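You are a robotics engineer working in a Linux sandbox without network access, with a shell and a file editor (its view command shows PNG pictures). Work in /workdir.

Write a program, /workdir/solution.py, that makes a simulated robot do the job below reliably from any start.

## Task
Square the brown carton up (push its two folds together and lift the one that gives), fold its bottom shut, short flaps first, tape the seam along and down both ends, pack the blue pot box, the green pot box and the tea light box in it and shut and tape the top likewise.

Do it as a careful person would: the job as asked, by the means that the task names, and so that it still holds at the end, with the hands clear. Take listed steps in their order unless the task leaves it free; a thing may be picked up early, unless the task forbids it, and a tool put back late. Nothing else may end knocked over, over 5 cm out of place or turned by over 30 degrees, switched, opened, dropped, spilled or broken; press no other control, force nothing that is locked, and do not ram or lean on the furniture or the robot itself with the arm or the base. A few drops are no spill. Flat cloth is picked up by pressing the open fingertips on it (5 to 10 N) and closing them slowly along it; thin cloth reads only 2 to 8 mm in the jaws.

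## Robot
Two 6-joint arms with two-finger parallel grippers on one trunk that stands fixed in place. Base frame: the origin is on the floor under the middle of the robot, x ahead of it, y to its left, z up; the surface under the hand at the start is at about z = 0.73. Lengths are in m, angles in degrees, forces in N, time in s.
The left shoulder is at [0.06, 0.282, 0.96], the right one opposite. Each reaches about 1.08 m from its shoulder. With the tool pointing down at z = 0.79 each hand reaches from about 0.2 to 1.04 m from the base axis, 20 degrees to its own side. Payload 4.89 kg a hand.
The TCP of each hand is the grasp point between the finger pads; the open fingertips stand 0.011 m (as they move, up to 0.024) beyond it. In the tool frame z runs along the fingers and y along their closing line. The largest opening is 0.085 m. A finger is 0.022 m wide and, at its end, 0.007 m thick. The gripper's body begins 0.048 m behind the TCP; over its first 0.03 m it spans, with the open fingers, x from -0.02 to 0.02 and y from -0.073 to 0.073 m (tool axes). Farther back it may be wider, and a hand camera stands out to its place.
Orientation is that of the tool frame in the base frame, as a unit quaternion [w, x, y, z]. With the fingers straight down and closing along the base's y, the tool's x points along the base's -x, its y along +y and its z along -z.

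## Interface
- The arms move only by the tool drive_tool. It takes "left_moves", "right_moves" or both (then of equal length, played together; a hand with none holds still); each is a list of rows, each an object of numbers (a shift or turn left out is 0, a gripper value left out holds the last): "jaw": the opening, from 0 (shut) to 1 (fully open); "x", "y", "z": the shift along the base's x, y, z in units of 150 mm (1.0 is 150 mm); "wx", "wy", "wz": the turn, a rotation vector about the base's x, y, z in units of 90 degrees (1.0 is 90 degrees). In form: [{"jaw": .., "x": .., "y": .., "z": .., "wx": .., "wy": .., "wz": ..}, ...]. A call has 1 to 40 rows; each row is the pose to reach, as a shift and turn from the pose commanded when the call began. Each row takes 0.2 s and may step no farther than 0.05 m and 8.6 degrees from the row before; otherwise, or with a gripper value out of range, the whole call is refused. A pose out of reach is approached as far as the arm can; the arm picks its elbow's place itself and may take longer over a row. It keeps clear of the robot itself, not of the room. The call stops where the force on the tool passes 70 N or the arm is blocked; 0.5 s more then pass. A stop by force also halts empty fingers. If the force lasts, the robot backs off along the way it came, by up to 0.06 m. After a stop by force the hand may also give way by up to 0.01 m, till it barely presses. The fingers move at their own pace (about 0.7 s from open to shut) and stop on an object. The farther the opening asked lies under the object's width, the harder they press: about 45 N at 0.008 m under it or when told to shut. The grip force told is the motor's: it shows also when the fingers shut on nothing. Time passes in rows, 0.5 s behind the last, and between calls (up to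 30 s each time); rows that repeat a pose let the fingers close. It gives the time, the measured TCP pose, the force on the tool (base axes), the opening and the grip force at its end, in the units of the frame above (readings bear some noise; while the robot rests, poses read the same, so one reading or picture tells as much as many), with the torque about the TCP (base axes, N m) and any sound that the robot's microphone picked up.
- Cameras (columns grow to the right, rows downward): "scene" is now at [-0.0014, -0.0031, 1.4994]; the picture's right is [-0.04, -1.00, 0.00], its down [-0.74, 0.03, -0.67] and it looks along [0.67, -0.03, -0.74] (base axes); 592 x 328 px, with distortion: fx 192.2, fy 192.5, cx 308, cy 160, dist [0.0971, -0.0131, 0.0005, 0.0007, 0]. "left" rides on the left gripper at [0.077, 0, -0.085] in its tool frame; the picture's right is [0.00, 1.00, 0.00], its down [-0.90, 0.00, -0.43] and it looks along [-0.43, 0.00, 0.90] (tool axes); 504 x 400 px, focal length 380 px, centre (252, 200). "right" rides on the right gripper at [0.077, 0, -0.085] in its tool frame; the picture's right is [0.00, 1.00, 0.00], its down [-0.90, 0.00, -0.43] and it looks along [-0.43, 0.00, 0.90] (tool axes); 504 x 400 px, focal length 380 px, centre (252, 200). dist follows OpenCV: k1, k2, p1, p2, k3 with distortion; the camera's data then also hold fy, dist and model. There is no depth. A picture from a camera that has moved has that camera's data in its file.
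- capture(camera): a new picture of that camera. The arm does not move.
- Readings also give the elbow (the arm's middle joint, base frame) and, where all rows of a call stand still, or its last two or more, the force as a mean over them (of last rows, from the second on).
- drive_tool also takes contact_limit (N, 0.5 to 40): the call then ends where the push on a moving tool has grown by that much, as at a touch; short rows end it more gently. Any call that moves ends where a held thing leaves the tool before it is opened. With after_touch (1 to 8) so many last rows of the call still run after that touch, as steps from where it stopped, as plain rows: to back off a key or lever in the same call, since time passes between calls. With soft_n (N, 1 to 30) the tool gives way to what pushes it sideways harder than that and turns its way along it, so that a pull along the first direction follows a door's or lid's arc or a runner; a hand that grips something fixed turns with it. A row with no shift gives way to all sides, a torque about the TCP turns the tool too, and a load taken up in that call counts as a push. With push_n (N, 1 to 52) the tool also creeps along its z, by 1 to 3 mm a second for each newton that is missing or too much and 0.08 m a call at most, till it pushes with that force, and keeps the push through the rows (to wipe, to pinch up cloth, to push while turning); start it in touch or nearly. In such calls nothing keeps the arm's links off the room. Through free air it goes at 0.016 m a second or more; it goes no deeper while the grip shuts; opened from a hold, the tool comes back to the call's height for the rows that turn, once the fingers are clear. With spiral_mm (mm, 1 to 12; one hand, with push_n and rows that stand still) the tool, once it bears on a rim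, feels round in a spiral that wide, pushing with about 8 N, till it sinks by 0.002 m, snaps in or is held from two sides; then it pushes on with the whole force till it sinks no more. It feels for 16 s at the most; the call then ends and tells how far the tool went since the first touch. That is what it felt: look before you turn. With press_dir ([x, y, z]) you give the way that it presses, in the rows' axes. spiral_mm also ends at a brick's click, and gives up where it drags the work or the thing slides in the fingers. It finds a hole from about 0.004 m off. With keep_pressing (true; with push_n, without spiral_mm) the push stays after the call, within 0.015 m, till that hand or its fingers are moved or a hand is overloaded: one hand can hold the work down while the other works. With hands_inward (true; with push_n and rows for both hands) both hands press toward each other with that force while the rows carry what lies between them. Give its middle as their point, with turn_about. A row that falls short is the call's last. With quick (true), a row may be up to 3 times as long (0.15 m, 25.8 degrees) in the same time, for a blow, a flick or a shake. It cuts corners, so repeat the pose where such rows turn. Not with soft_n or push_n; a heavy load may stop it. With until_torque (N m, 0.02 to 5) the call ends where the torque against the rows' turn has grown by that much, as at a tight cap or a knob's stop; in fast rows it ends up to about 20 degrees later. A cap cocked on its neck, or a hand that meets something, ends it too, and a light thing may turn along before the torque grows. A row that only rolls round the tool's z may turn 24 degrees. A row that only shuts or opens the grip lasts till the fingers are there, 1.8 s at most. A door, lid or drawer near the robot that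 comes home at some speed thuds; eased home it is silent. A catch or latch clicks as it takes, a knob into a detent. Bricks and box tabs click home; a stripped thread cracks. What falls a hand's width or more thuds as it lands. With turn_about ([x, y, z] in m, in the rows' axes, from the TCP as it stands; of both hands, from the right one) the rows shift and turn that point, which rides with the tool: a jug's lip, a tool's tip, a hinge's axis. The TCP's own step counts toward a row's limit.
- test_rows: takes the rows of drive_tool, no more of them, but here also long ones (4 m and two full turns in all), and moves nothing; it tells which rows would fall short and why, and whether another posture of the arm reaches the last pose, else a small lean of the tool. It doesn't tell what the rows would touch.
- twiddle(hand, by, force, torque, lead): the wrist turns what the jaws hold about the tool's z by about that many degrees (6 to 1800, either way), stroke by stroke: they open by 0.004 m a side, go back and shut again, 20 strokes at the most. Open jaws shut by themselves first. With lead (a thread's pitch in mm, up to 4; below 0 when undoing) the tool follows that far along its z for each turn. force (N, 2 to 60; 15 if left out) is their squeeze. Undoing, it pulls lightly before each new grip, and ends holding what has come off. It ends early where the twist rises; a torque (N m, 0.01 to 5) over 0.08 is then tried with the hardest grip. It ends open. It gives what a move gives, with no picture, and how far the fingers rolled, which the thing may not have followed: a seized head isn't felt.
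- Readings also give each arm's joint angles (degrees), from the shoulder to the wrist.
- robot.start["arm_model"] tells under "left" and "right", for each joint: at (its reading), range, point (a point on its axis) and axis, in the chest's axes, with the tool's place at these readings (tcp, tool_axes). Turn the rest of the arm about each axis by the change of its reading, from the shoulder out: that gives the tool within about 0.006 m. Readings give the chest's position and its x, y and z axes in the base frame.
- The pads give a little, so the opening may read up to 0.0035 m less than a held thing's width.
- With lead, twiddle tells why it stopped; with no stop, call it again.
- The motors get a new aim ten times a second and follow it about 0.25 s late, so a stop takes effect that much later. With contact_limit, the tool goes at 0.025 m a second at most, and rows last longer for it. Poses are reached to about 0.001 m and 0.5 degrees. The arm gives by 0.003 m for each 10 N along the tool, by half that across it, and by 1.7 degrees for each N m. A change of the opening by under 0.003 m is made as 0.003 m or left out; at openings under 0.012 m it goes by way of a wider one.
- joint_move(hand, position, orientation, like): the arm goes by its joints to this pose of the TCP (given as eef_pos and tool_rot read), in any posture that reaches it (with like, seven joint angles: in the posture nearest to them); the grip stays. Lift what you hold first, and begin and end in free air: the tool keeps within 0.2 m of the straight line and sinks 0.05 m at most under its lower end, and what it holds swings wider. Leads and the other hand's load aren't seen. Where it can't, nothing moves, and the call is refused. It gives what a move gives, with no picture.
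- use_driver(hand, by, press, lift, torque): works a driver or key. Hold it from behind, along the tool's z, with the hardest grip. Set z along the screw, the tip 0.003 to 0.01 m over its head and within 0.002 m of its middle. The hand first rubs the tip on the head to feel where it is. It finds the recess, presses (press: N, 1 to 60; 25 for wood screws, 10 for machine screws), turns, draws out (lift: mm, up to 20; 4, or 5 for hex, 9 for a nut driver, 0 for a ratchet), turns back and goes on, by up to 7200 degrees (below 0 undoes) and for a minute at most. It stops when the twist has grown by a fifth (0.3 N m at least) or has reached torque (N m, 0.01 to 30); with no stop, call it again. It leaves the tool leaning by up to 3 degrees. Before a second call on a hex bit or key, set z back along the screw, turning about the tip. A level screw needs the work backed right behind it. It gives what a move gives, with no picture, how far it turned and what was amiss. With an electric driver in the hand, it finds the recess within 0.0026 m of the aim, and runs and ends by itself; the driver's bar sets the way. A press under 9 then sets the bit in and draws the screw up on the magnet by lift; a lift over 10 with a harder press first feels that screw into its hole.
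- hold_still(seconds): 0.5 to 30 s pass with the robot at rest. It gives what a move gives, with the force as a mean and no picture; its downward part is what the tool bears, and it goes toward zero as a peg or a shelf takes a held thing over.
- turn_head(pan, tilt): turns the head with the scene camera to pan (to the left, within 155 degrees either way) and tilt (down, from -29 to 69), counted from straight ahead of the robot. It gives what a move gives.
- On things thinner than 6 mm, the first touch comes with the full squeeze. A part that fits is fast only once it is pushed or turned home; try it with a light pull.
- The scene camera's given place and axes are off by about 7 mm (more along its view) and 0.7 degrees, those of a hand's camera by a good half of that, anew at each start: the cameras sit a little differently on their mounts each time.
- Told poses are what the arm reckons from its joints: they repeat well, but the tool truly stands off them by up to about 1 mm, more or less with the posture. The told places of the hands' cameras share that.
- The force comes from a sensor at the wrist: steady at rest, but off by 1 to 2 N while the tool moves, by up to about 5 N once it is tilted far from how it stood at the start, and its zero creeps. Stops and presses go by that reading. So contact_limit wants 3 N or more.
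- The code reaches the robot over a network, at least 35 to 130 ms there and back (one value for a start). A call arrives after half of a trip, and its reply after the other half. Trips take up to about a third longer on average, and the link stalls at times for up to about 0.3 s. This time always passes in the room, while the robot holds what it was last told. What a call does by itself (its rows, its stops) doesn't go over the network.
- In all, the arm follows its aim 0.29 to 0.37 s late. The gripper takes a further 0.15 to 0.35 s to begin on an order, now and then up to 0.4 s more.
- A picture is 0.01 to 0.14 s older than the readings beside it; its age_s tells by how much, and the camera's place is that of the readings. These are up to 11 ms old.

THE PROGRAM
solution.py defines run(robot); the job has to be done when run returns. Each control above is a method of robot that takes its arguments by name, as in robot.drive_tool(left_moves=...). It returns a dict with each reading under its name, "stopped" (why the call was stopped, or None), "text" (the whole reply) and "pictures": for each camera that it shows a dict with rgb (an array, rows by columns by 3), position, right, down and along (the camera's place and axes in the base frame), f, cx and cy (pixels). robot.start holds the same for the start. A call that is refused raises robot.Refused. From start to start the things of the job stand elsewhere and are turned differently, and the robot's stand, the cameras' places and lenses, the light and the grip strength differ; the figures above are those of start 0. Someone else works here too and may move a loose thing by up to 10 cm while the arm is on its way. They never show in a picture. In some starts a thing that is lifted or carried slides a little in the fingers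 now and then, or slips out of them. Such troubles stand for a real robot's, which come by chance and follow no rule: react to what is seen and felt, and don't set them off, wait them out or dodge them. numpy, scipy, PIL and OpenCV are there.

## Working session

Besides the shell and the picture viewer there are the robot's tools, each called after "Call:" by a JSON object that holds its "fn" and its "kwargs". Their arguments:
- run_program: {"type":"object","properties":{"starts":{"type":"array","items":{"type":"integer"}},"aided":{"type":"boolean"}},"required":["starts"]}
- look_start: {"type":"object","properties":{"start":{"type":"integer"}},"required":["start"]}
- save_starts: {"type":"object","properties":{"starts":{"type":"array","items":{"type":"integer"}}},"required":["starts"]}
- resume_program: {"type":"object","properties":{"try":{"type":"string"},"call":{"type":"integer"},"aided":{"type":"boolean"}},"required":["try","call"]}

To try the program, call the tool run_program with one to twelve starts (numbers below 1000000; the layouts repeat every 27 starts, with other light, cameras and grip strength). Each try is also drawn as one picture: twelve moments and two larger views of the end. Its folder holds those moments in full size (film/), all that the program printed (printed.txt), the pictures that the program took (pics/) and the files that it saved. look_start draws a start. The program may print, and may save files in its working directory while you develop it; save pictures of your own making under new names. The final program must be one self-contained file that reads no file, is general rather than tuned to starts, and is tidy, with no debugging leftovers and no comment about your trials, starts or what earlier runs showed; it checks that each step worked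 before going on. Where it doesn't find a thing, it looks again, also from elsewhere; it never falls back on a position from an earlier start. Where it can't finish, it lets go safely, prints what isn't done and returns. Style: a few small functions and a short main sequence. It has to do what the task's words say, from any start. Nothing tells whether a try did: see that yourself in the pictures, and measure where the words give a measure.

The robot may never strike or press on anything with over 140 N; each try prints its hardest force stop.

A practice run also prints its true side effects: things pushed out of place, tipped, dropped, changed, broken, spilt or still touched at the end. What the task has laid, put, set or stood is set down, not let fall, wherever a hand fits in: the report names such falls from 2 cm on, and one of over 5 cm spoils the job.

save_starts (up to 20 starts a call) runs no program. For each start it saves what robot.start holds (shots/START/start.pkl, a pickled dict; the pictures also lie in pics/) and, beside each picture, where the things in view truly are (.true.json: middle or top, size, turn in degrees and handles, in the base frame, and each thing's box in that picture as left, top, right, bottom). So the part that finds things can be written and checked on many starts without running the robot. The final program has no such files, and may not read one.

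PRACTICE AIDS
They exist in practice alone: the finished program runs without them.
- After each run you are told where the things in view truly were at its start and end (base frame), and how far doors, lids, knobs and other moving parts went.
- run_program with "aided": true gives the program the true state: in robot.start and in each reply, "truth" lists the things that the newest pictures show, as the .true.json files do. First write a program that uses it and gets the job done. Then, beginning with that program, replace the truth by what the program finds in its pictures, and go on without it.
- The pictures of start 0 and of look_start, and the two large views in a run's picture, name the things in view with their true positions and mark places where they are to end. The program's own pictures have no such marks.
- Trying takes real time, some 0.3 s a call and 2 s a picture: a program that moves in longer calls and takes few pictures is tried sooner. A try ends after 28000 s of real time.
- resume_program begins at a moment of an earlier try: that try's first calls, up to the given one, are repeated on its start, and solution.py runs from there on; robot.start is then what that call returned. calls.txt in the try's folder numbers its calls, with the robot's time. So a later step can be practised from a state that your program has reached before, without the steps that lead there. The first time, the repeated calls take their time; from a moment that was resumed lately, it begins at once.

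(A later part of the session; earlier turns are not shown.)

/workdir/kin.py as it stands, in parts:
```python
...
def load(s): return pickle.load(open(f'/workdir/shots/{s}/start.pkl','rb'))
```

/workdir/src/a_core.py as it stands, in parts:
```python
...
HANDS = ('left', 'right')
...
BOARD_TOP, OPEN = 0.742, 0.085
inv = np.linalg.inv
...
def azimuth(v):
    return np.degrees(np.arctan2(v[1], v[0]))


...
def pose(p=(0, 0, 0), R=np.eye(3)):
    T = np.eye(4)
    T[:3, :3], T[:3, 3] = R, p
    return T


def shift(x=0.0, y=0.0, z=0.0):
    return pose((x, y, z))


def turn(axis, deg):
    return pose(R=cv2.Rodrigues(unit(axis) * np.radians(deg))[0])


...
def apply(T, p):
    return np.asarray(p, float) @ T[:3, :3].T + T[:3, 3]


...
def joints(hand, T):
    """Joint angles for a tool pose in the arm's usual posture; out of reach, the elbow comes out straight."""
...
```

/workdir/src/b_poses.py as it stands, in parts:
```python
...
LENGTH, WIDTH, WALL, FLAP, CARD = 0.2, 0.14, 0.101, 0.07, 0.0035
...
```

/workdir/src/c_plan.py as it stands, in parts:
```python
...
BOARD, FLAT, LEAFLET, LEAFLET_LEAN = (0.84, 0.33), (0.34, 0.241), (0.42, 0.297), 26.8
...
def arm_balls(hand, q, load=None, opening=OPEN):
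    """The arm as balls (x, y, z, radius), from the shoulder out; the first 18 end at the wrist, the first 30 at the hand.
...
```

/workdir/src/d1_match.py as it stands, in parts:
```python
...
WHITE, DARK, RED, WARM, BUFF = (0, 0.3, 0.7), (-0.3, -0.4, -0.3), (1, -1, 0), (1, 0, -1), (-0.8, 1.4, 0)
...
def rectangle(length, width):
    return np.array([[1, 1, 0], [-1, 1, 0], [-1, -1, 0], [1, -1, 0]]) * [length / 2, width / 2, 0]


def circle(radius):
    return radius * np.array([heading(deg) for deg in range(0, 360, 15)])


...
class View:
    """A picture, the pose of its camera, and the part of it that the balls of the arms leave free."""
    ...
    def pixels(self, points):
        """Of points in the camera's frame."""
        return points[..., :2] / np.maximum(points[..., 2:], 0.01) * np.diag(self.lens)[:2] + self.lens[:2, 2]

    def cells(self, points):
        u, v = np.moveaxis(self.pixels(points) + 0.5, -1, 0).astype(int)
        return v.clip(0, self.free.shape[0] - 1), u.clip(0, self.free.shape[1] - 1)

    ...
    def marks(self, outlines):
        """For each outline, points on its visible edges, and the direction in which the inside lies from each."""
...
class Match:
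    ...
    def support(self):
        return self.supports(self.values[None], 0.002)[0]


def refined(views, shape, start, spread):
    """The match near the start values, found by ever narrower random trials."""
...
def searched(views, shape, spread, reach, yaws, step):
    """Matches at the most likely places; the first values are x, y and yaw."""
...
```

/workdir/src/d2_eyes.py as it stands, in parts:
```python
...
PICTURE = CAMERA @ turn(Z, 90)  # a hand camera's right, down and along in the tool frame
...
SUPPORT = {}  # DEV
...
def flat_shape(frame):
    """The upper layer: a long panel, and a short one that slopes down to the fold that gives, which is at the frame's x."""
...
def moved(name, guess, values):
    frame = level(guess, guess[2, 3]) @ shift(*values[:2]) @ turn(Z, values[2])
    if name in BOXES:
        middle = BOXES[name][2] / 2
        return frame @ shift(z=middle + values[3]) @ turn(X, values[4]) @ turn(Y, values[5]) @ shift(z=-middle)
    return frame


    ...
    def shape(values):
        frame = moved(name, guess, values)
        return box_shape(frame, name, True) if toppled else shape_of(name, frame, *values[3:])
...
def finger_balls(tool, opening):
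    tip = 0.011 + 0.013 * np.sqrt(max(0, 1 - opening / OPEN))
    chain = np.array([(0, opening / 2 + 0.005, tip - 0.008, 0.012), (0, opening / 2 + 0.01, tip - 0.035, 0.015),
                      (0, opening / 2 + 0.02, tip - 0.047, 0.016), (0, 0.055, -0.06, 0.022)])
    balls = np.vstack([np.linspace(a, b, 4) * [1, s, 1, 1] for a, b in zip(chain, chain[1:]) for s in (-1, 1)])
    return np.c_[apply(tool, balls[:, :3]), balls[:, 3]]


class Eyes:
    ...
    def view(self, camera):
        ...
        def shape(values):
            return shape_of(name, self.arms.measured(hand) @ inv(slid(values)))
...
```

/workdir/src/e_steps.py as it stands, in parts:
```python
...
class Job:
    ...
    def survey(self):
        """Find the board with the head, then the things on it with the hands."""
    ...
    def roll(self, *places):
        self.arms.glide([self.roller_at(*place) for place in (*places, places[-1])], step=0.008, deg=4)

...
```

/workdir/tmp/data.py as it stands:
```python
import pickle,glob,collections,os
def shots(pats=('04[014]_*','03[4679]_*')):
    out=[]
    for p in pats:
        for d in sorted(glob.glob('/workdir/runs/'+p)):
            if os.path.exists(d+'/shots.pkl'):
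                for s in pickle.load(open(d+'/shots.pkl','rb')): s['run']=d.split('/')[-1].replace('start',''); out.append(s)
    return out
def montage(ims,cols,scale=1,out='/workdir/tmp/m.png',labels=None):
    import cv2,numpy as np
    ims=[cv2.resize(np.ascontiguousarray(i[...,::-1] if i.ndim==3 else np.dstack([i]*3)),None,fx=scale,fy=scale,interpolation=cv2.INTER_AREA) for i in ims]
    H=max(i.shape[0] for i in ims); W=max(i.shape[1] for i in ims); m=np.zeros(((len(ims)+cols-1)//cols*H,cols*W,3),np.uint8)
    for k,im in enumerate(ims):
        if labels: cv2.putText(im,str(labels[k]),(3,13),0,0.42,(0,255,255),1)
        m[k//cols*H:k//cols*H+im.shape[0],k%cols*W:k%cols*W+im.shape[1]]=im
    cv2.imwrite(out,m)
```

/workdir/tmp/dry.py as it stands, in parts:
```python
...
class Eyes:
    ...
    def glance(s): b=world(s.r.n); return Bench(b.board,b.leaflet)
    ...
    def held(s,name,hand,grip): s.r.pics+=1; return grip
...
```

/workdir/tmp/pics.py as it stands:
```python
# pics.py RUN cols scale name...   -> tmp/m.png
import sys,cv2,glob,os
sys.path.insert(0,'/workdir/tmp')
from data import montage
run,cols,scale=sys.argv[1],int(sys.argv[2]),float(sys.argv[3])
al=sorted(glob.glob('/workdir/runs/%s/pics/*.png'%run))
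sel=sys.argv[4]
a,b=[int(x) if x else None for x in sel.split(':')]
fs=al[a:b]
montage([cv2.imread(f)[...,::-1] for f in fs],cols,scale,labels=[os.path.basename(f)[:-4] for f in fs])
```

View /workdir/tmp/m.png

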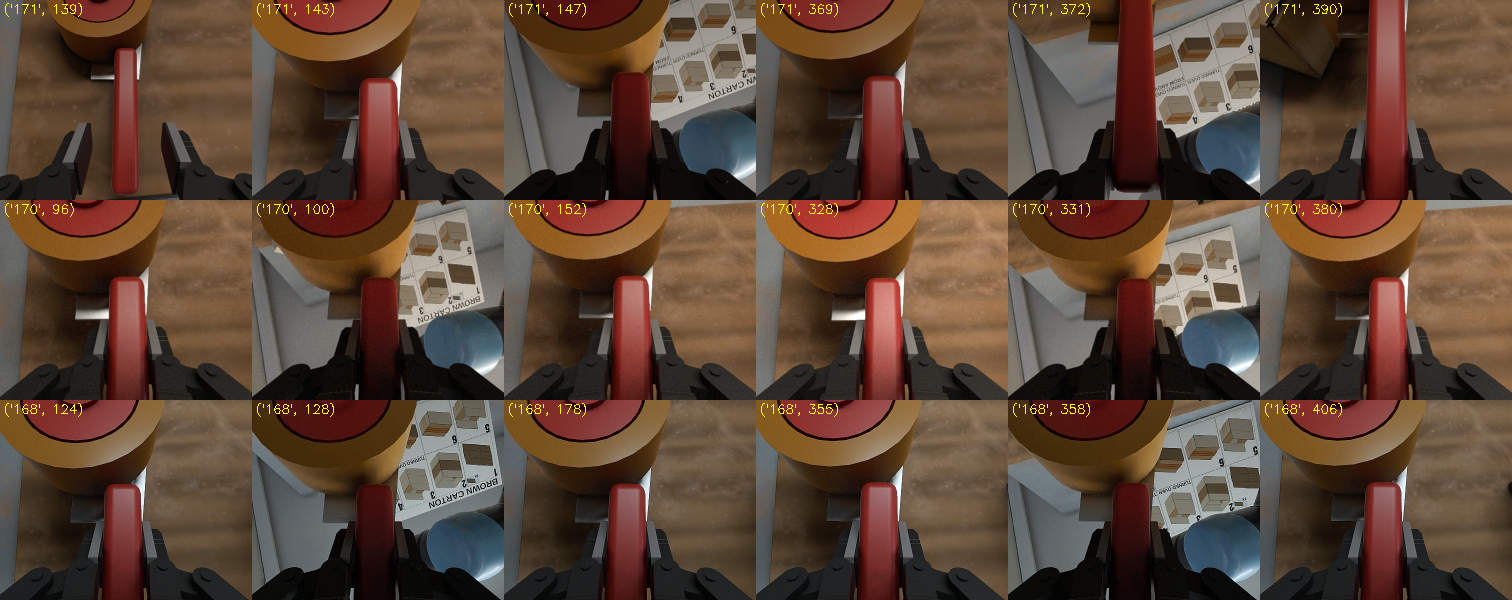

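```bash
cd /workdir
cat runs/058_start169/pics/005_left.json; echo; cat tmp/load.py | head -30; python3 tmp/pics.py 058_start169 3 1 1:7; cat src/c_plan.py | sed -n 1,140p
```

```text
{"position": [0.6099, 0.2456, 1.252], "right": [-0.0013, 1.0, -0.0018], "down": [0.9282, 0.0019, 0.3719], "along": [0.3719, -0.0012, -0.9282], "f": 379.5, "cx": 252.0, "cy": 200.0, "age_s": 0.028}
import sys,time; sys.path.insert(0,'/workdir')
exec(''.join(open('/workdir/src/%s.py'%n).read() for n in ('a_core','b_poses','c_plan')))
import plan; from plan import WORLDS,layout
np.set_printoptions(precision=3,suppress=True,linewidth=200)
def flat_of(s):
    t=layout(s)['brown carton inside']; return pose([*t['top'][:2],0.742])@turn(Z,t['yaw'])@shift(0.07,0.045)@turn(Z,180)
import pickle
LEAF={**pickle.load(open('/workdir/tmp/leaf0.pkl','rb')),**pickle.load(open('/workdir/tmp/leaf1.pkl','rb'))}
def bench_of(s):
    B,leaf=WORLDS[s]; T=layout(s); b=Bench(B@turn(Z,180),LEAF[s]); on=lambda t: pose([*t['centre'][:2],0.742])@turn(Z,t['yaw'])
    b.lying={n:on(T[n]) for n in BOXES}
    b.lying[GUN]=on(T['red tape gun']) if 'red tape gun' in T else B@shift(-0.3)@turn(Z,85)
    b.note('flat carton',flat_of(s)); return b
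PART=['upper','elbow','fore','w1','w2','w3','knuckle','cam','fing','fing']
def why(qs,blocks,loads={},fingers=False,moving=HANDS):
    out=[]; arms=[]; n=10 if fingers else 8
    nm=lambda i: PART[i//6] if i<6*n else 'load'
    for h,q in qs.items():
        b=arm_balls(h,q,loads.get(h),OPEN if fingers else None); arms.append(b); l=(q[:,None]-JOINT_RANGE).dot([[1,0],[0,-1]]).min(axis=1)
        if h not in moving: continue
        out+=[(0.817*(1-cosd(q[2]/2))-0.004,h+' far'),(0.006*l.min(),h+' lim%d'%l.argmin()),(0.004*(82-abs(abs(q[4])-90)),h+' sing'),(from_trunk(*b[18:].T),h+' trunk')]
        for k,(T,half) in enumerate(zip(*blocks)):
            d=norm(np.maximum(abs(apply(T,b[:,:3]))-half,0),axis=1)-b[:,3]; out.append((d.min(),'%s %s block%d'%(h,nm(d.argmin()),k)))
    if len(arms)==2:
        a,b=arms; d=norm(a[:,None,:3]-b[:,:3],axis=2)-a[:,None,3]-b[:,3]; i,j=np.unravel_index(d.argmin(),d.shape); out.append((d.min(),nm(i)+'-'+nm(j)))
    m=min(out); return round(float(m[0]),3),m[1]


# ---------------------------------------------------------------- room to move

GUN_BALLS = np.array([[-0.14, -0.018, 0.018], [-0.1, -0.018, 0.018], [0.032, 0.01, 0.058], [0.09, -0.03, 0.032], [0.132, -0.043, 0.028]])
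GUN_PARTS = [(-0.09, -0.018, (0.13, 0.024, 0.046)), (0.034, 0.01, (0.11, 0.11, 0.058)), (0.09, -0.035, (0.128, 0.056, 0.058))]
BOARD, FLAT, LEAFLET, LEAFLET_LEAN = (0.84, 0.33), (0.34, 0.241), (0.42, 0.297), 26.8
# The furniture around the board, as foot and size in its frame: the table, the counter, what stands on that, and two walls.
FURNITURE = [((0, 0, -1.005), (3, 3, 1)), ((0.6, 0.9, 0), (1, 0.8, 0.16)), ((0.6, 0.78, 0), (0.6, 0.4, 0.36)),
             ((0.97, 0, 0), (0.5, 3, 1)), ((0, -0.78, 0), (3, 0.5, 1))]
PLINTH = shift(-0.14), (0.6, 0.6, 0.8)  # the robot's own
WORK_AREA, SPREAD = (0.3, 0.25), (0.21, 0.26)
ENOUGH, HEADROOM, LIFT = 0.025, 1.27, 0.085
CHANCE = np.random.default_rng(0)


class Bench:
    """Where the things are. The board's x points to the left hand's end."""

    def __init__(self, board, leaflet):
        self.board, self.leaflet = board, leaflet
        self.carton = self.shape = None  # the carton's frame, and its name in the state that it is in
        self.lying = {}                  # name: frame, of the gun and the boxes unless they are in a hand
        self.loads = {}                  # busy hand: what it carries, as balls in its tool frame

    def note(self, name, frame):
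        if 'carton' in name:
            self.shape, self.carton = name, frame
        else:
            self.lying[name] = frame
        return frame

    def parts(self, name):
        """Frames and sizes of the blocks that make up a thing."""
        if name == GUN:
            return [(self.lying[GUN] @ shift(x, y), size) for x, y, size in GUN_PARTS]
        if name in BOXES:
            return [(self.lying[name], BOXES[name])]
        if 'spread' in name:
            ends, sides = ([hinge(self.carton, h, long) @ shift(CARD / 2) for h in HANDS] for long in (False, True))
            return ([(T @ shift(z=-WALL), (0.008, WIDTH, WALL + FLAP)) for T in ends] + [(T @ turn(Y, 48), (0.012, LENGTH, FLAP)) for T in sides]
                    + [(T @ shift(z=-WALL), (0.008, LENGTH, WALL)) for T in sides])
        height = self.carton[2, 3] - BOARD_TOP + (FLAP if name.startswith(('open', 'half-shut')) else 0)
        footprint = FLAT if 'flat' in name else (LENGTH + 0.01, WIDTH + 0.02)
        return [(level(self.carton, BOARD_TOP), (*footprint, max(height, 0.012)))]

    def from_gun(self, areas):
        return min(gap_between(*part, *area) for part in self.parts(GUN) for area in areas)

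    def loose(self, but=None):
        return [part for name in self.lying if name != but for part in self.parts(name)]

    def has_room(self, name, frame):
        """Whether a box could lie there, beside or on the other things."""
        return name not in BOXES or all(gap_between(frame, BOXES[name], T, size) > -0.01 or frame[2, 3] > T[2, 3] + size[2] / 2
                                        for T, size in self.loose(but=name))

    def blocks(self, everything, but=None):
        """Things to keep clear of: the inverses of their frames, and their half sizes."""
        things = [(self.board @ shift(*foot), size) for foot, size in FURNITURE]
        things += [PLINTH, (self.leaflet @ turn(X, LEAFLET_LEAN) @ shift(0, -0.045, -0.15), (0.42, 0.09, 0.3))]
        if everything:
            things += self.loose(but) + (self.parts(self.shape) if self.shape else [])
        return inv([T @ shift(z=size[2] / 2) for T, size in things]), np.array([size for _, size in things]) / 2


def load_balls(name, grip):
    """A thing in the hand, as balls in the tool frame."""
    if name == GUN:
        return np.array([[*apply(inv(grip), (x, y, GUN_AXIS)), radius] for x, y, radius in GUN_BALLS])
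    length, width, height = BOXES[name]
    return np.array([[*apply(inv(grip), (x * (length - width), 0, height / 2)), 0.036] for x in (-0.5, 0, 0.5)])


def arm_balls(hand, q, load=None, opening=OPEN):
    """The arm as balls (x, y, z, radius), from the shoulder out; the first 18 end at the wrist, the first 30 at the hand.

    Without an opening, the fingers are left out."""
    T, (base, elbow, wrist1, wrist2, wrist3), side = arm_points(hand, q)
    rods = [(base - 0.15 * side, elbow - 0.15 * side, 0.06), (elbow - 0.17 * side, elbow, 0.093), (elbow, wrist1, 0.055),
            (wrist1 + 0.02 * side, wrist2, 0.042), (1.25 * wrist2 - 0.25 * wrist3, wrist3, 0.042)]
    tool = [((0, 0, -0.267), (0, 0, -0.11), 0.042), ((0, -0.045, -0.066), (0, 0.045, -0.066), 0.02),
            ((0, 0, -0.09), (0.07, 0, -0.09), 0.027)]
    if opening:
        tool += [((0, s * 0.05, -0.04), (0, s * (opening / 2 - 0.0045), 0.008), 0.013) for s in (-1, 1)]
    ends = np.array([(*a, r, *b, r) for a, b, r in rods] + [(*apply(T, a), r, *apply(T, b), r) for a, b, r in tool])
    t = np.linspace(0, 1, 6)[:, None, None]
    balls = (ends[:, :4] * (1 - t) + ends[:, 4:] * t).transpose(1, 0, 2).reshape(-1, 4)
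    return balls if load is None else np.vstack([balls, np.c_[apply(T, load[:, :3]), load[:, 3]]])


def from_trunk(x, y, z, radius):
    """The trunk is a beam with a shoulder at each end; over its middle there is more room."""
    return (np.maximum(x - np.where((z > 1) & (abs(y) < 0.2), 0, 0.07), abs(y) - 0.52) - radius).min()


def margins(qs, blocks, loads, opening, resting=()):
    """Distances of the arms to the ends of their reach, to the trunk, to the headroom, to the blocks and to each other."""
    found, arms, (into, halves) = [], list(resting), blocks
    for hand, q in qs.items():
        balls = arm_balls(hand, q, loads.get(hand), opening)
        arms.append(balls)
        found += [0.817 * (1 - cosd(q[2] / 2)) - 0.004, 0.006 * (q[:, None] - JOINT_RANGE).dot([[1, 0], [0, -1]]).min(),
                  0.004 * (82 - abs(abs(q[4]) - 90)), from_trunk(*balls[18:].T), HEADROOM - balls[-6:, 2].max()]
        beyond = abs(into[:, :3, :3] @ balls[:, :3].T + into[:, :3, 3:]) - halves[:, :, None]
        found += list((norm(np.maximum(beyond, 0), axis=1) - balls[:, 3]).min(axis=1))
    for a, b in itertools.combinations(arms, 2):
        gaps = norm(a[:, None, :3] - b[:, :3], axis=2) - a[:, None, 3] - b[:, 3]
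        found += [part.min() for part in (gaps[:30], gaps[30:], gaps[:, :30], gaps[:, 30:])]
    return np.array(found)


def least_room(bench, stations, loads={}, needed=0.0):
    """The room at the tightest of the stations; it gives up as soon as that is under what is needed."""
    blocks, least = bench.blocks(False), ENOUGH
    for station in stations:
        least = min(least, *margins(angles(station), blocks, loads, OPEN if loads else None))
        if least <= needed:
            break
    return least


def route(bench, start, goal):
    """Joint angles to go through: directly, or over the things, or by a detour that is searched at random."""
    blocks = bench.blocks(True)
    resting = [arm_balls(h, q, bench.loads.get(h)) for h, q in start.items() if h not in goal]
    first, last = (np.array([qs[h] for h in goal]) for qs in (start, goal))

    def room_at(q):
        return margins(dict(zip(goal, q)), blocks, bench.loads, OPEN, resting)

    def needed(q):
        """Near its ends, the way may be as tight as these are."""
        return np.min([wanted] + [room - 0.003 + 0.0006 * abs(q - end).max() for end, room in ends], axis=0)

    def clear(*way):
        between_them = [a + (b - a) * t for a, b in zip(way, way[1:]) for t in np.linspace(0, 1, int(abs(a - b).max() / 2.5) + 3)[1:]]
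        return all((room_at(q) > needed(q)).all() for q in CHANCE.permutation(between_them))

    def lifted(q, z):
```

View /workdir/tmp/m.png

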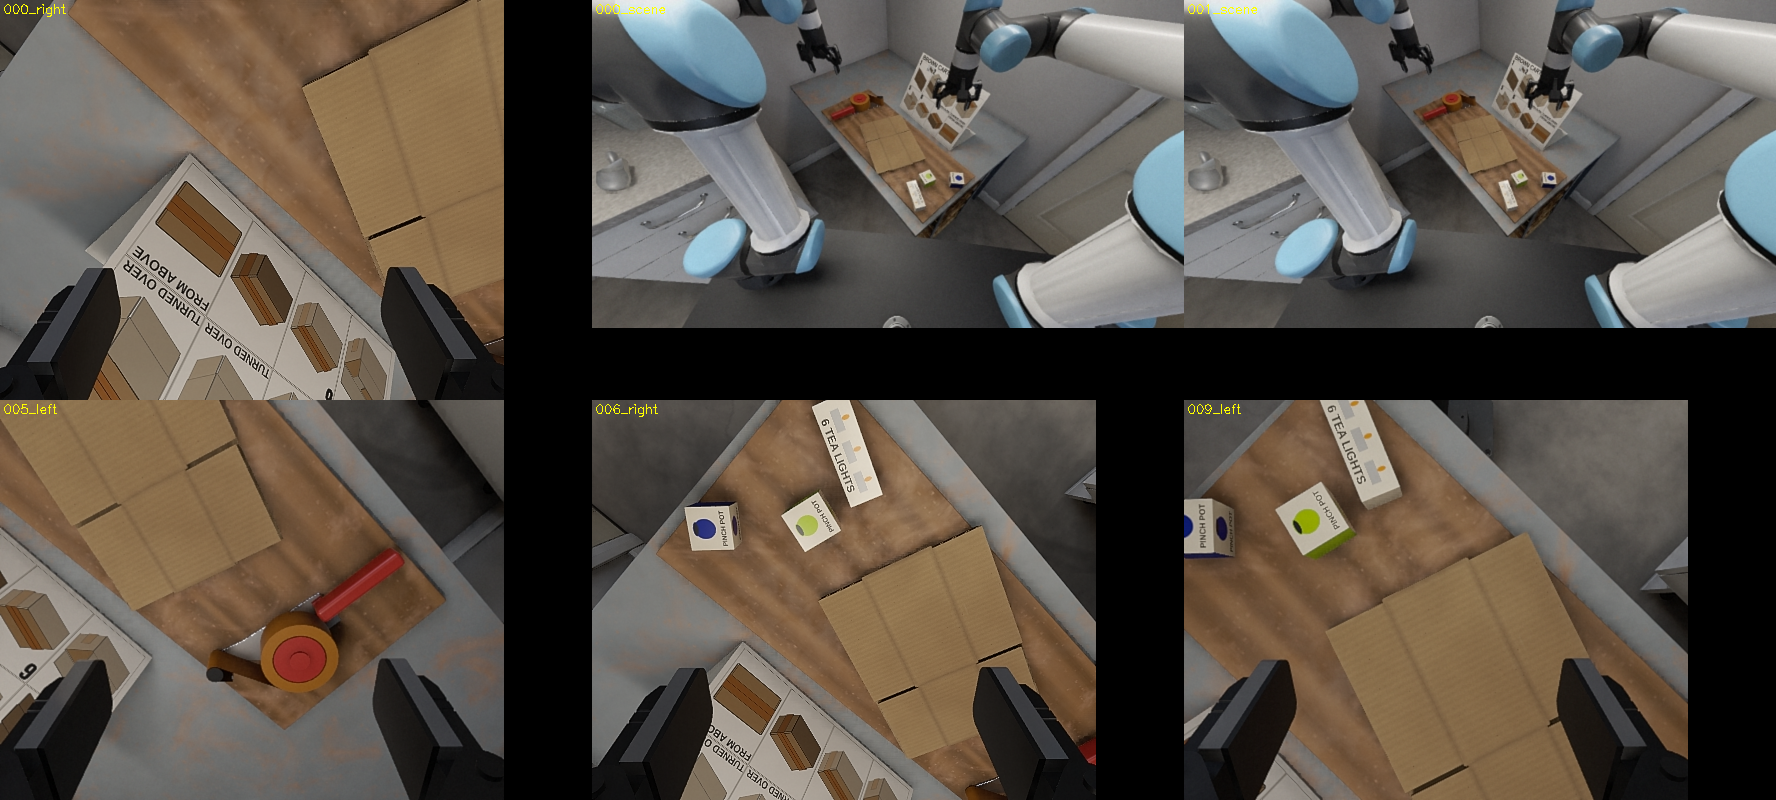

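```bash
cd /workdir && cat > tmp/replay.py <<'EOF'
# offline Eyes on the pictures that an (unaided) run saved
import sys,glob,json,os,time
exec(''.join(open('/workdir/src/%s.py'%n).read() for n in ('a_core','b_poses','c_plan','d1_match','d2_eyes')))
np.set_printoptions(precision=3,suppress=True,linewidth=200)
sys.path.insert(0,'/workdir/tmp')
from data import montage
def pic(run,name):
    d='/workdir/runs/%s/pics/'%run
    p=json.load(open(d+name+'.json')); p['rgb']=cv2.imread(d+name+'.png')[...,::-1].copy(); return p
def tool_from(p):
    R=np.array([p[a] for a in ('right','down','along')]).T
    u,_,vt=np.linalg.svd(R)
    return pose(p['position'],u@vt)@inv(PICTURE)
class FakeArms:
    def __init__(s): s.T={}; s.w={h:OPEN for h in HANDS}
    def measured(s,h): return s.T[h]
    def width(s,h): return s.w[h]
class FakeRobot:
    def __init__(s,run):
        s.run=run; s.start={'pictures':{c:pic(run,'000_'+c) for c in (*HANDS,'scene')}}; s.now=dict(s.start['pictures'])
    def capture(s,camera): return {'pictures':s.now}
class Replay:
    def __init__(s,run):
        s.run=run; s.robot=FakeRobot(run); s.arms=FakeArms(); s.eyes=Eyes(s.robot,s.arms)
        for h in HANDS: s.arms.T[h]=tool_from(s.robot.now[h])
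        s.names=[os.path.basename(f)[:-4] for f in sorted(glob.glob('/workdir/runs/%s/pics/*.png'%run))]
    def at(s,*names):
        for n in names:
            c=n.split('_')[1]; s.robot.now[c]=pic(s.run,n)
            if c in HANDS: s.arms.T[c]=tool_from(s.robot.now[c])
    def calibrate(s):
        for h in HANDS:
            n=[n for n in s.names if n.endswith(h)][1]; s.eyes.calibrate(h,[s.robot.start['pictures'][h],pic(s.run,n)])
def draw(view,outlines,img,col=(255,0,255)):
    img=img.copy()
    for (frame,_,_),(pts,_) in zip(outlines,view.marks(outlines)):
        for u,v in view.pixels(apply(inv(view.camera)@frame,pts)): cv2.circle(img,(int(np.clip(u,-9,9999)),int(np.clip(v,-9,9999))),1,col,-1)
    return img
EOF
cat > tmp/t17.py <<'EOF'
exec(open('/workdir/tmp/replay.py').read())
R=Replay('058_start169'); R.at('001_scene'); b=R.eyes.glance(); print(b.board[:3,3],azimuth(b.board[:3,0]))
R.at('005_left','006_right'); print(R.eyes.survey(b)); print(b.carton[:3,3],azimuth(b.carton[:3,0]),SUPPORT['flat carton'].support())
true=pose([0.671,0.179,0.742])@turn(Z,-154)@shift(0.07,0.045)@turn(Z,180); print('true',true[:3,3],azimuth(true[:3,0]))
views=[R.eyes.view(h) for h in HANDS]
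sp=np.array([.008,.008,3])
m=refined(views,lambda v: flat_shape(moved('flat carton',true,v)),0*sp,sp); print('true sup',m.support(),m.values)
for k in range(4):
    sh=lambda v: flat_shape(moved('flat carton',b.board,v))
    ms=searched(views,sh,sp,np.array(BOARD)/2-0.05,np.arange(-180,181,7.5),0.008)
    print([(np.round(moved('flat carton',b.board,m.values)[:2,3],3).tolist(),round(azimuth(moved('flat carton',b.board,m.values)[:3,0])),round(float(m.support()),2)) for m in ms])
montage([draw(v,flat_shape(b.carton),draw(v,flat_shape(true),R.robot.now[h]['rgb'],(0,255,0))) for v,h in zip(views,HANDS)],2,1.4)
EOF
export OMP_NUM_THREADS=1 OPENBLAS_NUM_THREADS=1; time python3 tmp/t17.py; sed -n 140,332p src/c_plan.py
```

```text
[0.645 0.13  0.742] 45.54032887108353
[]
[0.498 0.041 0.742] -153.9245499644094 0.2858178247379351
true [0.628 0.108 0.742] 25.999999999999986
true sup 0.2771369516849518 [ 0.001 -0.003  0.184]
[([0.63, 0.105], 26, 0.28), ([0.498, 0.041], -154, 0.29), ([0.445, 0.014], 26, 0.26), ([0.684, 0.131], -154, 0.22), ([0.529, -0.025], -153, 0.22)]
[([0.63, 0.105], 26, 0.28), ([0.498, 0.041], -154, 0.29), ([0.445, 0.014], 26, 0.26), ([0.684, 0.131], -154, 0.22), ([0.529, -0.025], -153, 0.22)]
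[([0.63, 0.105], 26, 0.28), ([0.498, 0.041], -154, 0.29), ([0.445, 0.014], 26, 0.26), ([0.684, 0.131], -154, 0.22), ([0.529, -0.025], -153, 0.22)]
[([0.63, 0.105], 26, 0.28), ([0.498, 0.041], -154, 0.29), ([0.445, 0.014], 26, 0.26), ([0.684, 0.131], -154, 0.22), ([0.529, -0.025], -153, 0.22)]
    def lifted(q, z):
        return np.array([joints(h, shift(z=z) @ arm_points(h, one)[0]) for h, one in zip(goal, q)])

    def shortened(way):
        skip = next((i for i in range(len(way) - 1, 1, -1) if clear(way[0], way[i])), 1)
        return way if len(way) < 3 else way[:1] + shortened(way[skip:])

    def taut(way):
        for i in list(range(1, len(way) - 1)) * 12:
            q = way[i] + ((way[i - 1] + way[i + 1]) / 2 - way[i]) * CHANCE.random(first.shape) ** 2
            way[i] = q if clear(way[i - 1], q, way[i + 1]) else way[i]
        return way

    ends, trees = [(q, room_at(q)) for q in (first, last)], ([[first]], [[last]])
    wanted = np.r_[np.full(len(ends[0][1]) - 4, ENOUGH), np.full(4, 0.04)]
    for z in (0, 0.05, 0.1, 0.16):
        way = [first, lifted(first, z), lifted(last, z), last]
        if clear(*way):
            return [dict(zip(goal, q)) for q in shortened(way)]
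    for attempt in range(4000):
        wanted *= 0.9997
        q = first + (last - first) * CHANCE.random() + CHANCE.normal(0, min(30, attempt / 4), first.shape)
        grown, other = trees[attempt % 2], trees[1 - attempt % 2]
        way = min(grown, key=lambda way: norm(way[-1] - q))
        q = way[-1] + (q - way[-1]) * min(1, 15 / (abs(q - way[-1]).max() + 1e-9))
        if clear(way[-1], q):
            grown.append(way + [q])
            rest = min(other, key=lambda way: norm(way[-1] - q))
            if clear(q, rest[-1]):
                way = way + [q] + rest[::-1]
                return [dict(zip(goal, q)) for q in taut(shortened(way[::-1] if attempt % 2 else way))]
    raise Trouble('there is no free way for the arm')


def gap_between(A, size_a, B, size_b):
    """Distance of two rectangles on the board; below 0 where they overlap."""
    axes = np.vstack([A[:2, :2].T, B[:2, :2].T])
    reach = abs(axes @ A[:2, :2]) @ np.array(size_a[:2]) / 2 + abs(axes @ B[:2, :2]) @ np.array(size_b[:2]) / 2
    return (abs(axes @ (A[:2, 3] - B[:2, 3])) - reach).max()


def overhang(bench, T, size):
    on_board = inv(bench.board) @ T
    return max(0, *(abs(on_board[:2, 3]) + abs(on_board[:2, :2]) @ np.array(size[:2]) / 2 - np.array(BOARD) / 2))


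# ---------------------------------------------------------------- choosing places and postures

def best(options, score):
    """The option with the highest score, and that score; of equals, the first."""
    scores = [score(option) for option in options]
    return options[int(np.argmax(scores))], max(scores)


def holding_yaw(bench, carton):
    """How the right hand is best turned while it holds the flaps for the tape."""
    def score(yaw):
        first, second = on_seam(carton, 0.05, yaw), on_seam(carton, -0.045, yaw)
        taping = [{**rolling(carton, *place), **first} for place in ((-0.15, -0.03, 70), (-0.115, 0.019, 70), (-0.07, 0.009, 70))]
        taping += [{**rolling(carton, *place), **second} for place in ((0.124, -DOWN_THE_END, 145), (0.085, 0.011, 120), (0.16, 0.03, 130))]
        shut = on_long_flaps(carton, 90)
        folding = [{**shut, **on_second_flap(carton, -20, yaw, 0.035)}, raised(first, 0.05), {**shut, **first}]
        least = least_room(bench, taping, {'left': load_balls(GUN, GUN_GRIP)})
        return least if least <= 0 else min(least, least_room(bench, folding))
    return best([25, 18, 32], score)


def tipping_tilt(bench, spot):
    """The hands' tilt from which the carton is best tipped by a quarter turn."""
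    def score(tilt):
        return least_room(bench, (on_ends(spot @ shift(z=z), tilt + more, squeeze)
                                  for more in (0, 90, 10, 20, 30, 45) for z, squeeze in ((0.0735, -0.04), (0.125, 0))))
    return best([-45, -55, -35, -65], score)


def spot_room(bench, spot, opening, needed):
    """The room for the whole job with the carton standing there."""
    low, high = spot @ shift(z=UPRIGHT), spot @ shift(z=UPENDED)
    stations = [in_long_flaps(low, -100), on_long_flaps(low, -50, 0.035), raised(in_long_flaps(low, 0, 0.016), 0.05),
                opening.hands(opening.standing(spot, 0.14), FOLD_STOP), opening.hands(opening.standing(spot), 50, -0.01)]
    for carton in (high, low):
        stations += [on_long_flaps(carton, 0, 0.035), on_long_flaps(carton, 90), on_short_flaps(carton, 120), on_short_flaps(carton, 150),
                     raised(on_short_flaps(carton, 0, 0.025), 0.05)]
    least = least_room(bench, stations, needed=needed)
    for choose, frame in ((holding_yaw, high), (holding_yaw, low), (tipping_tilt, spot)):
        if least > needed:
            least = min(least, choose(bench, frame)[1])
    return least


def opening_area(flat):
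    """The flat carton, and the room for the leaning hands at its folds."""
    return [(flat, FLAT), (flat @ shift(y=0.04), (FLAT[0] + 0.11, 0.13))]


def hand_gap(name, box, carton):
    """Distance of the hand and its camera from the spread carton while it takes a box."""
    hand = box @ box_grip(name, 0)
    return min(gap_between(hand, (0.05, 0.145), carton, SPREAD), gap_between(hand @ shift(0.03), (0.15, 0.085), carton, SPREAD))


def box_gap(name, box, areas, spot):
    """How far a box keeps out of the areas, and of the way of the work at that spot."""
    gaps = [gap_between(box, BOXES[name], *area) for area in [*areas, (spot, WORK_AREA)]]
    return min(*gaps, max(hand_gap(name, box @ turned, spot) for turned in box_turns(name)) - 0.005)


def in_the_way(bench, areas, spot):
    return [name for name in BOXES if box_gap(name, bench.lying[name], areas, spot) < 0]


def choose_spot(bench, opening):
    """Where on the board to work: with room for the arms, and with few boxes to set aside."""
    def cost(spot):
        return 0.002 * len(in_the_way(bench, [], spot)) + 0.2 * overhang(bench, spot, (LENGTH + 0.02, WIDTH + 0.02))
    spots = [bench.board @ shift(x, y) @ turn(Z, yaw) for yaw in (0, -8, 8, -16, -26, -32, -38, -45)
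             for y in (0.04, 0.02, 0.06, 0, 0.08, -0.03, -0.055, -0.075) for x in np.arange(0.06, -0.34, -0.022)]
    chosen, top = None, -0.02
    for price, spot in sorted(zip(map(cost, spots), spots), key=lambda pair: pair[0]):
        needed = max(0, top + price)
        if needed < ENOUGH - 0.001 and bench.from_gun([(spot, WORK_AREA)]) > 0.01:
            room = spot_room(bench, spot, opening, needed)
            if room > needed:
                chosen, top = spot, room - price
    if chosen is None:
        raise Trouble('no place on the board is within reach of both hands')
    return chosen


def choose_opening(bench, flat, gives):
    """The nearest place at which the flat carton can be opened, and how."""
    def score(option):
        place, opening = option
        stations = [opening.hands(opening.lying(place, angle, up), angle, squeeze)
                    for angle, up, squeeze in ((0, 0, -0.015), (0, 0.07, -0.015), (45, 0, 0), (90, 0, 0), (FOLD_STOP, 0.06, 0))]
        cost = 0.1 * apart(place, flat) + 0.01 * (apart(place, flat) > 0) + 0.0003 * (30 - opening.tilt)
        return min(least_room(bench, stations), ENOUGH + bench.from_gun(opening_area(place)[1:])) - cost
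    steps = (0, -0.03, 0.03, -0.06, 0.06, -0.1, 0.1)
    return best([(pose(bench.board[:3, :3] @ [x, y, 0]) @ flat, Opening(gives, tilt))
                 for x in steps for y in steps for tilt in (30, 20)], score)[0]


def choose_grip(bench, name, places, leans, lift, over):
    """Hand, grip, frame of the box to take it by and place to bring it to, with most room for arm and fingers; and that room."""
    blocks, here, options = bench.blocks(True, but=name), bench.lying[name], []

    def room(hand, tools):
        stations = [{hand: tool} for tool in tools]
        beside = min(margins(angles(station), blocks, {}, BOXES[name][1] + 0.024).min() for station in stations)
        return min(least_room(bench, stations), 0.012 + beside)
    for hand, lean in itertools.product(HANDS, leans):
        grip = box_grip(name, lean)
        box, taking = best([here @ turned for turned in box_turns(name)],
                           lambda T: room(hand, [T @ grip @ shift(z=-back) for back in (0, 0.04, lift)]))
        place, putting = best(places, lambda T: room(hand, [shift(z=z) @ T @ grip for z in (0, 0.04, over)]))
        score = min(taking, putting) + 0.2 * taking - 0.0002 * abs(lean) - 0.001 * norm(shoulder(hand) - here[:3, 3])
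        options.append((score, (hand, grip, box, place), min(taking, putting)))
    return max(options, key=lambda option: option[0])[1:]


def gun_room(bench, hands, grip, frames):
    """The room for the left hand on the gun's handle, with the gun at those frames."""
    blocks, right = bench.blocks(True, but=GUN), arm_balls('right', hands['right'])
    return min(ENOUGH, *(margins(angles({'left': T @ grip @ shift(z=-back)}), blocks, {}, None, [right]).min()
                         for T in frames for back in (0, LIFT)))


def choose_view(bench, hands, point, distance, skip=0, among=HANDS):
    """A pose from which a hand's camera looks down on the point, near to how the arm stands."""
    def cost(station):
        (hand, q), = angles(station).items()
        return abs(q - hands[hand]).max() / 100 + 2 * (1 + (station[hand] @ CAMERA)[2, 2]) - 200 * min(
            ENOUGH, *margins({hand: q}, blocks, {}, OPEN, [arms[h] for h in hands if h != hand]))
    blocks, arms = bench.blocks(True), {h: arm_balls(h, q, bench.loads.get(h)) for h, q in hands.items()}
    views = [{hand: viewing(point, slant * heading(a) - Z, distance, heading(b))} for hand in among if hand not in bench.loads
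             for slant, a in [(0, 0)] + [(0.4, a) for a in range(0, 360, 60)] for b in range(0, 360, 45)]
    return sorted(views, key=cost)[skip]


def free_places(bench, name, areas, spot):
    """Places on the board or on the table behind it where a box is in nobody's way, the best first."""
    size, here = BOXES[name], bench.lying[name]
    others = areas + bench.loose(but=name) + [(bench.leaflet @ shift(y=-0.03), (0.42, 0.193))]
    places = [bench.board @ shift(x, y) @ turn(Z, yaw) for x in np.arange(-0.39, 0.4, 0.02)
              for y in np.linspace(-0.135, 0.135, 13) for yaw in (0, 90)]
    places = [T for T in places if overhang(bench, T, size) < 0.001]
    places += [bench.board @ shift(x, -0.205, -0.012) for x in np.arange(-0.35, 0.36, 0.02)]
    places = [T for T in places if norm(T[:2, 3]) < 0.88]
    gaps = [min(0.035, box_gap(name, T, others, spot)) for T in places]
    ranked = sorted(zip(places, gaps), key=lambda pair: apart(pair[0], here) - 20 * pair[1])
    if ranked[0][1] < 0:
        raise Trouble('there is no room to set the %s aside' % name)
    return [T @ turned for T, gap in ranked[:6] if gap > ranked[0][1] - 0.01 for turned in box_turns(name)]
real	1m2.213s
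user	0m55.908s
sys	0m1.692s
```

View /workdir/tmp/m.png

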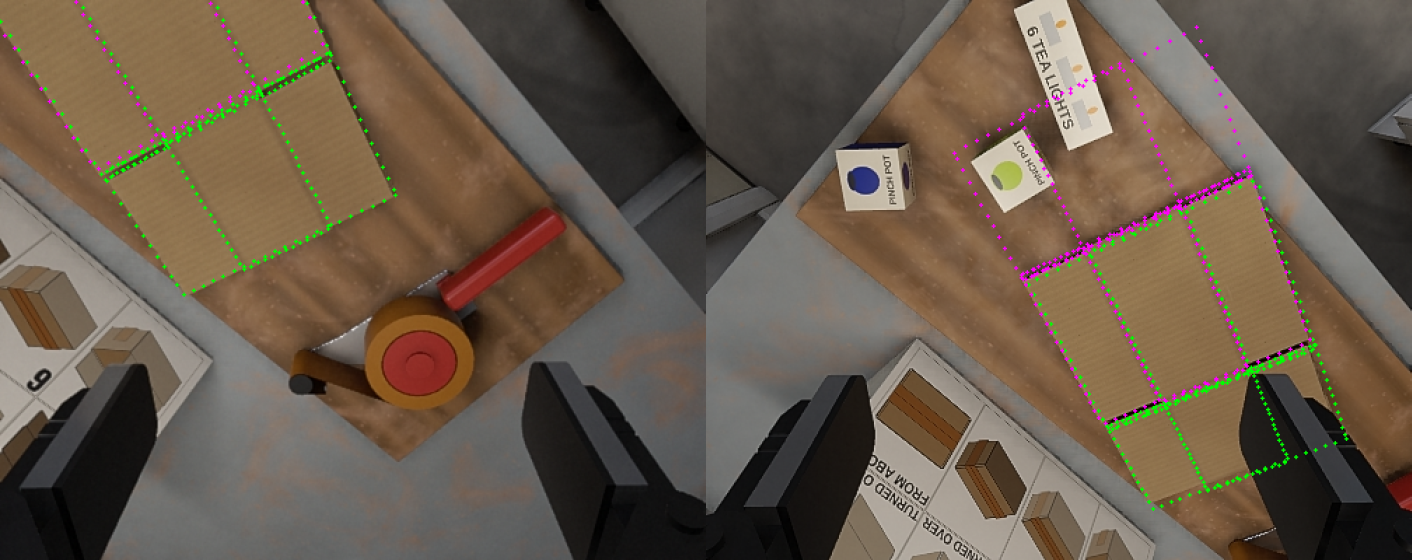

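```bash
cd /workdir && cat > tmp/t18.py <<'EOF'
exec(open('/workdir/tmp/replay.py').read())
import pickle
def tool_of(r, hand): return pose(r[hand + '_eef_pos'], Rotation.from_quat(np.roll(r[hand + '_tool_rot'], -1)).as_matrix())
def view_of(s,mounts):
    p,r,c=s['pic'],s['reading'],s['camera']
    told = pose(p['position'], np.array([p[a] for a in ('right', 'down', 'along')]).T)
    balls=[finger_balls(tool_of(r,h),r[h+'_grip_width']) for h in HANDS]+[arm_balls(h,joints(h,tool_of(r,h)),opening=None) for h in HANDS if h!=c]
    return View(p,told@mounts.get(c,pose()),np.vstack(balls))
def cases():
    for d in sorted(glob.glob('/workdir/runs/0*_start*')):
        if int(d.split('/')[-1][:3]) not in (45,47,48,53,56,57) or not os.path.exists(d+'/states.pkl'): continue
        sh=pickle.load(open(d+'/shots.pkl','rb')); st=pickle.load(open(d+'/states.pkl','rb'))
        mounts=pickle.loads(st[-1][3])[1]
        groups=[[s for s in sh if 'survey' in s['tag'] and s['camera'] in HANDS][:2]]
        fl=[s for s in sh if s.get('shape')=='flat carton']
        groups+=[[s for s in fl if 'locate' in s['tag']][:1],[s for s in fl if 'confirm' in s['tag']][:2]]
        for kind,g in zip(('survey','locate','confirm'),groups):
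            K={k:v for s in g for k,v in s['truth'].items()}; t=K.get('brown carton inside')
            if t: yield d.split('/')[-1],kind,[view_of(s,mounts) for s in g],pose([*t['top'][:2], 0.742]) @ turn(Z, t['yaw']) @ shift(0.07, 0.045) @ turn(Z, 180)
def shapeB(frame):
    return [o for i,o in enumerate(flat_shape(frame)) if i not in (2,4)]
def shapeC(frame):
    crease = frame @ shift(0.03, 0, 0.0128)
    return shapeB(frame)+[(crease@shift(-0.03,s*WALL/2,-0.001),rectangle(0.33,0.005),DARK) for s in (-1,1)]
def tints(views,frame):
    pts=apply(frame,[(x,y,0.012) for x in np.linspace(-0.155,0.155,24) for y in (-0.105,-0.085,-0.065,-0.035,-0.012,0.012,0.035,0.065,0.085,0.105)])
    out=[]
    for v in views:
        at=v.cells(apply(inv(v.camera),pts)); c=cv2.blur(v.colours,(5,5))[at][v.free[at]]
        if len(c)>10: out.append(c-np.median(c,axis=0))
    return np.vstack(out) if out else np.zeros((1,3))
AL=[pose(),shift(-0.143)@turn(Z,180),shift(-0.2),shift(0.06)@turn(Z,180),turn(Z,180),shift(0.2)@turn(Z,180),shift(0.14),shift(0,0.07),shift(0,-0.07)]
if __name__=='__main__':
    part=int(sys.argv[1]); res=[]; sp=np.array([.004,.004,2])
    for i,(run,kind,views,true) in enumerate(cases()):
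        if (i//3)%2!=part: continue
        row={}
        for nm,f in (('A',flat_shape),('B',shapeB),('C',shapeC)):
            ms=[refined(views,lambda v: f(moved('flat carton',true@a,v)),0*sp,sp) for a in (AL if kind!='confirm' else AL[:1])]
            row[nm]=([m.support() for m in ms],ms[0].values)
        row['t']=[tints(views,true@a) for a in AL]
        res.append((run,kind,row))
    pickle.dump(res,open('/workdir/tmp/flat%d.pkl'%part,'wb'))
EOF
export OMP_NUM_THREADS=1 OPENBLAS_NUM_THREADS=1; time (python3 tmp/t18.py 0 & python3 tmp/t18.py 1; wait)
```

```text
real	7m6.141s
user	10m56.314s
sys	0m4.624s
```

```bash
cd /workdir && cat > tmp/t19.py <<'EOF'
import pickle,numpy as np
np.set_printoptions(precision=3,suppress=True,linewidth=200)
R=sum([pickle.load(open('/workdir/tmp/flat%d.pkl'%i,'rb')) for i in (0,1)],[])
for kind in ('survey','locate','confirm'):
    rows=[r for r in R if r[1]==kind]; print(kind,len(rows))
    for nm in 'ABC':
        S=np.array([r[2][nm][0] for r in rows]); V=np.array([r[2][nm][1] for r in rows])
        print(' ',nm,'true sup',np.percentile(S[:,0],[0,5,50]),'err rms',np.sqrt((V**2).mean(0))*[1000,1000,1],'max',abs(V).max(0)*[1000,1000,1])
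        if S.shape[1]>1: print('     worst alias/true',(S[:,1:]/S[:,:1]).max(0))
    for label,w in (('G-R',[-1,1,0]),('BUFF',[-.8,1.4,0]),('2G-R-B',[-1,2,-1]),('g3',[-1.5,2,-.5])):
        M=np.array([[np.diff(np.percentile(t@w,[10,90]))[0] for t in r[2]['t']] for r in rows])
        print('  ',label,'true',np.percentile(M[:,0],[50,90,95,100]),'alias min',M[:,1:].min(0),'p10',np.percentile(M[:,1:],10,axis=0))
EOF
python3 tmp/t19.py
```

```text
survey 59
  A true sup [0.257 0.289 0.371] err rms [1.778 1.966 0.332] max [4.119 4.901 0.738]
     worst alias/true [0.985 0.892 0.838 0.622 0.934 0.822 0.795 0.741]
  B true sup [0.342 0.382 0.504] err rms [1.797 1.934 0.325] max [4.126 4.916 0.773]
     worst alias/true [1.001 0.891 0.872 0.526 0.93  0.79  0.645 0.627]
  C true sup [0.264 0.288 0.375] err rms [1.764 1.891 0.35 ] max [4.148 4.913 0.947]
     worst alias/true [1.036 0.857 0.924 0.636 0.967 0.836 0.72  0.575]
   G-R true [0.02  0.023 0.023 0.024] alias min [0.039 0.048 0.024 0.013 0.089 0.072 0.047 0.062] p10 [0.043 0.053 0.058 0.016 0.165 0.079 0.084 0.066]
   BUFF true [0.08  0.101 0.103 0.123] alias min [0.115 0.161 0.097 0.057 0.214 0.188 0.139 0.155] p10 [0.132 0.167 0.178 0.066 0.357 0.257 0.182 0.169]
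   2G-R-B true [0.025 0.03  0.031 0.034] alias min [0.102 0.11  0.064 0.015 0.101 0.085 0.091 0.091] p10 [0.11  0.116 0.072 0.019 0.123 0.096 0.101 0.103]
   g3 true [0.031 0.037 0.038 0.038] alias min [0.093 0.1   0.044 0.018 0.116 0.105 0.086 0.103] p10 [0.096 0.107 0.099 0.023 0.172 0.115 0.108 0.115]
locate 58
  A true sup [0.327 0.379 0.409] err rms [1.535 1.778 0.38 ] max [3.74  4.007 1.362]
     worst alias/true [0.802 0.656 0.855 0.464 0.671 0.584 0.66  0.59 ]
  B true sup [0.469 0.499 0.547] err rms [1.512 1.721 0.394] max [3.695 4.005 1.359]
     worst alias/true [0.769 0.585 0.875 0.377 0.661 0.541 0.621 0.467]
  C true sup [0.356 0.364 0.395] err rms [1.516 1.63  0.393] max [3.718 4.001 1.366]
     worst alias/true [0.87  0.701 0.848 0.492 0.653 0.568 0.595 0.545]
   G-R true [0.025 0.033 0.034 0.036] alias min [0.039 0.023 0.025 0.013 0.058 0.059 0.064 0.043] p10 [0.059 0.064 0.053 0.021 0.071 0.071 0.136 0.053]
   BUFF true [0.113 0.161 0.172 0.185] alias min [0.106 0.116 0.106 0.079 0.16  0.141 0.142 0.117] p10 [0.146 0.177 0.183 0.089 0.223 0.223 0.177 0.138]
   2G-R-B true [0.031 0.037 0.038 0.04 ] alias min [0.063 0.048 0.047 0.011 0.062 0.062 0.09  0.083] p10 [0.091 0.093 0.06  0.021 0.073 0.072 0.098 0.099]
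   g3 true [0.039 0.049 0.051 0.056] alias min [0.085 0.037 0.047 0.015 0.09  0.087 0.107 0.079] p10 [0.107 0.109 0.091 0.03  0.106 0.11  0.115 0.098]
confirm 58
  A true sup [0.219 0.258 0.304] err rms [1.719 2.004 0.921] max [2.898 3.908 2.064]
  B true sup [0.225 0.281 0.342] err rms [0.98  2.039 0.856] max [2.692 3.86  2.239]
  C true sup [0.208 0.251 0.307] err rms [0.959 2.045 0.869] max [2.54  3.87  2.224]
   G-R true [0.018 0.027 0.03  0.031] alias min [0.063 0.059 0.054 0.01  0.057 0.056 0.    0.08 ] p10 [0.066 0.064 0.059 0.014 0.065 0.065 0.    0.094]
   BUFF true [0.079 0.11  0.119 0.249] alias min [0.217 0.211 0.274 0.028 0.226 0.219 0.    0.199] p10 [0.25  0.24  0.324 0.061 0.298 0.295 0.    0.256]
   2G-R-B true [0.023 0.029 0.03  0.034] alias min [0.102 0.102 0.1   0.013 0.103 0.104 0.    0.098] p10 [0.113 0.112 0.105 0.017 0.113 0.115 0.    0.119]
   g3 true [0.029 0.04  0.044 0.047] alias min [0.109 0.103 0.094 0.015 0.102 0.098 0.    0.128] p10 [0.115 0.111 0.104 0.022 0.106 0.109 0.    0.147]
```

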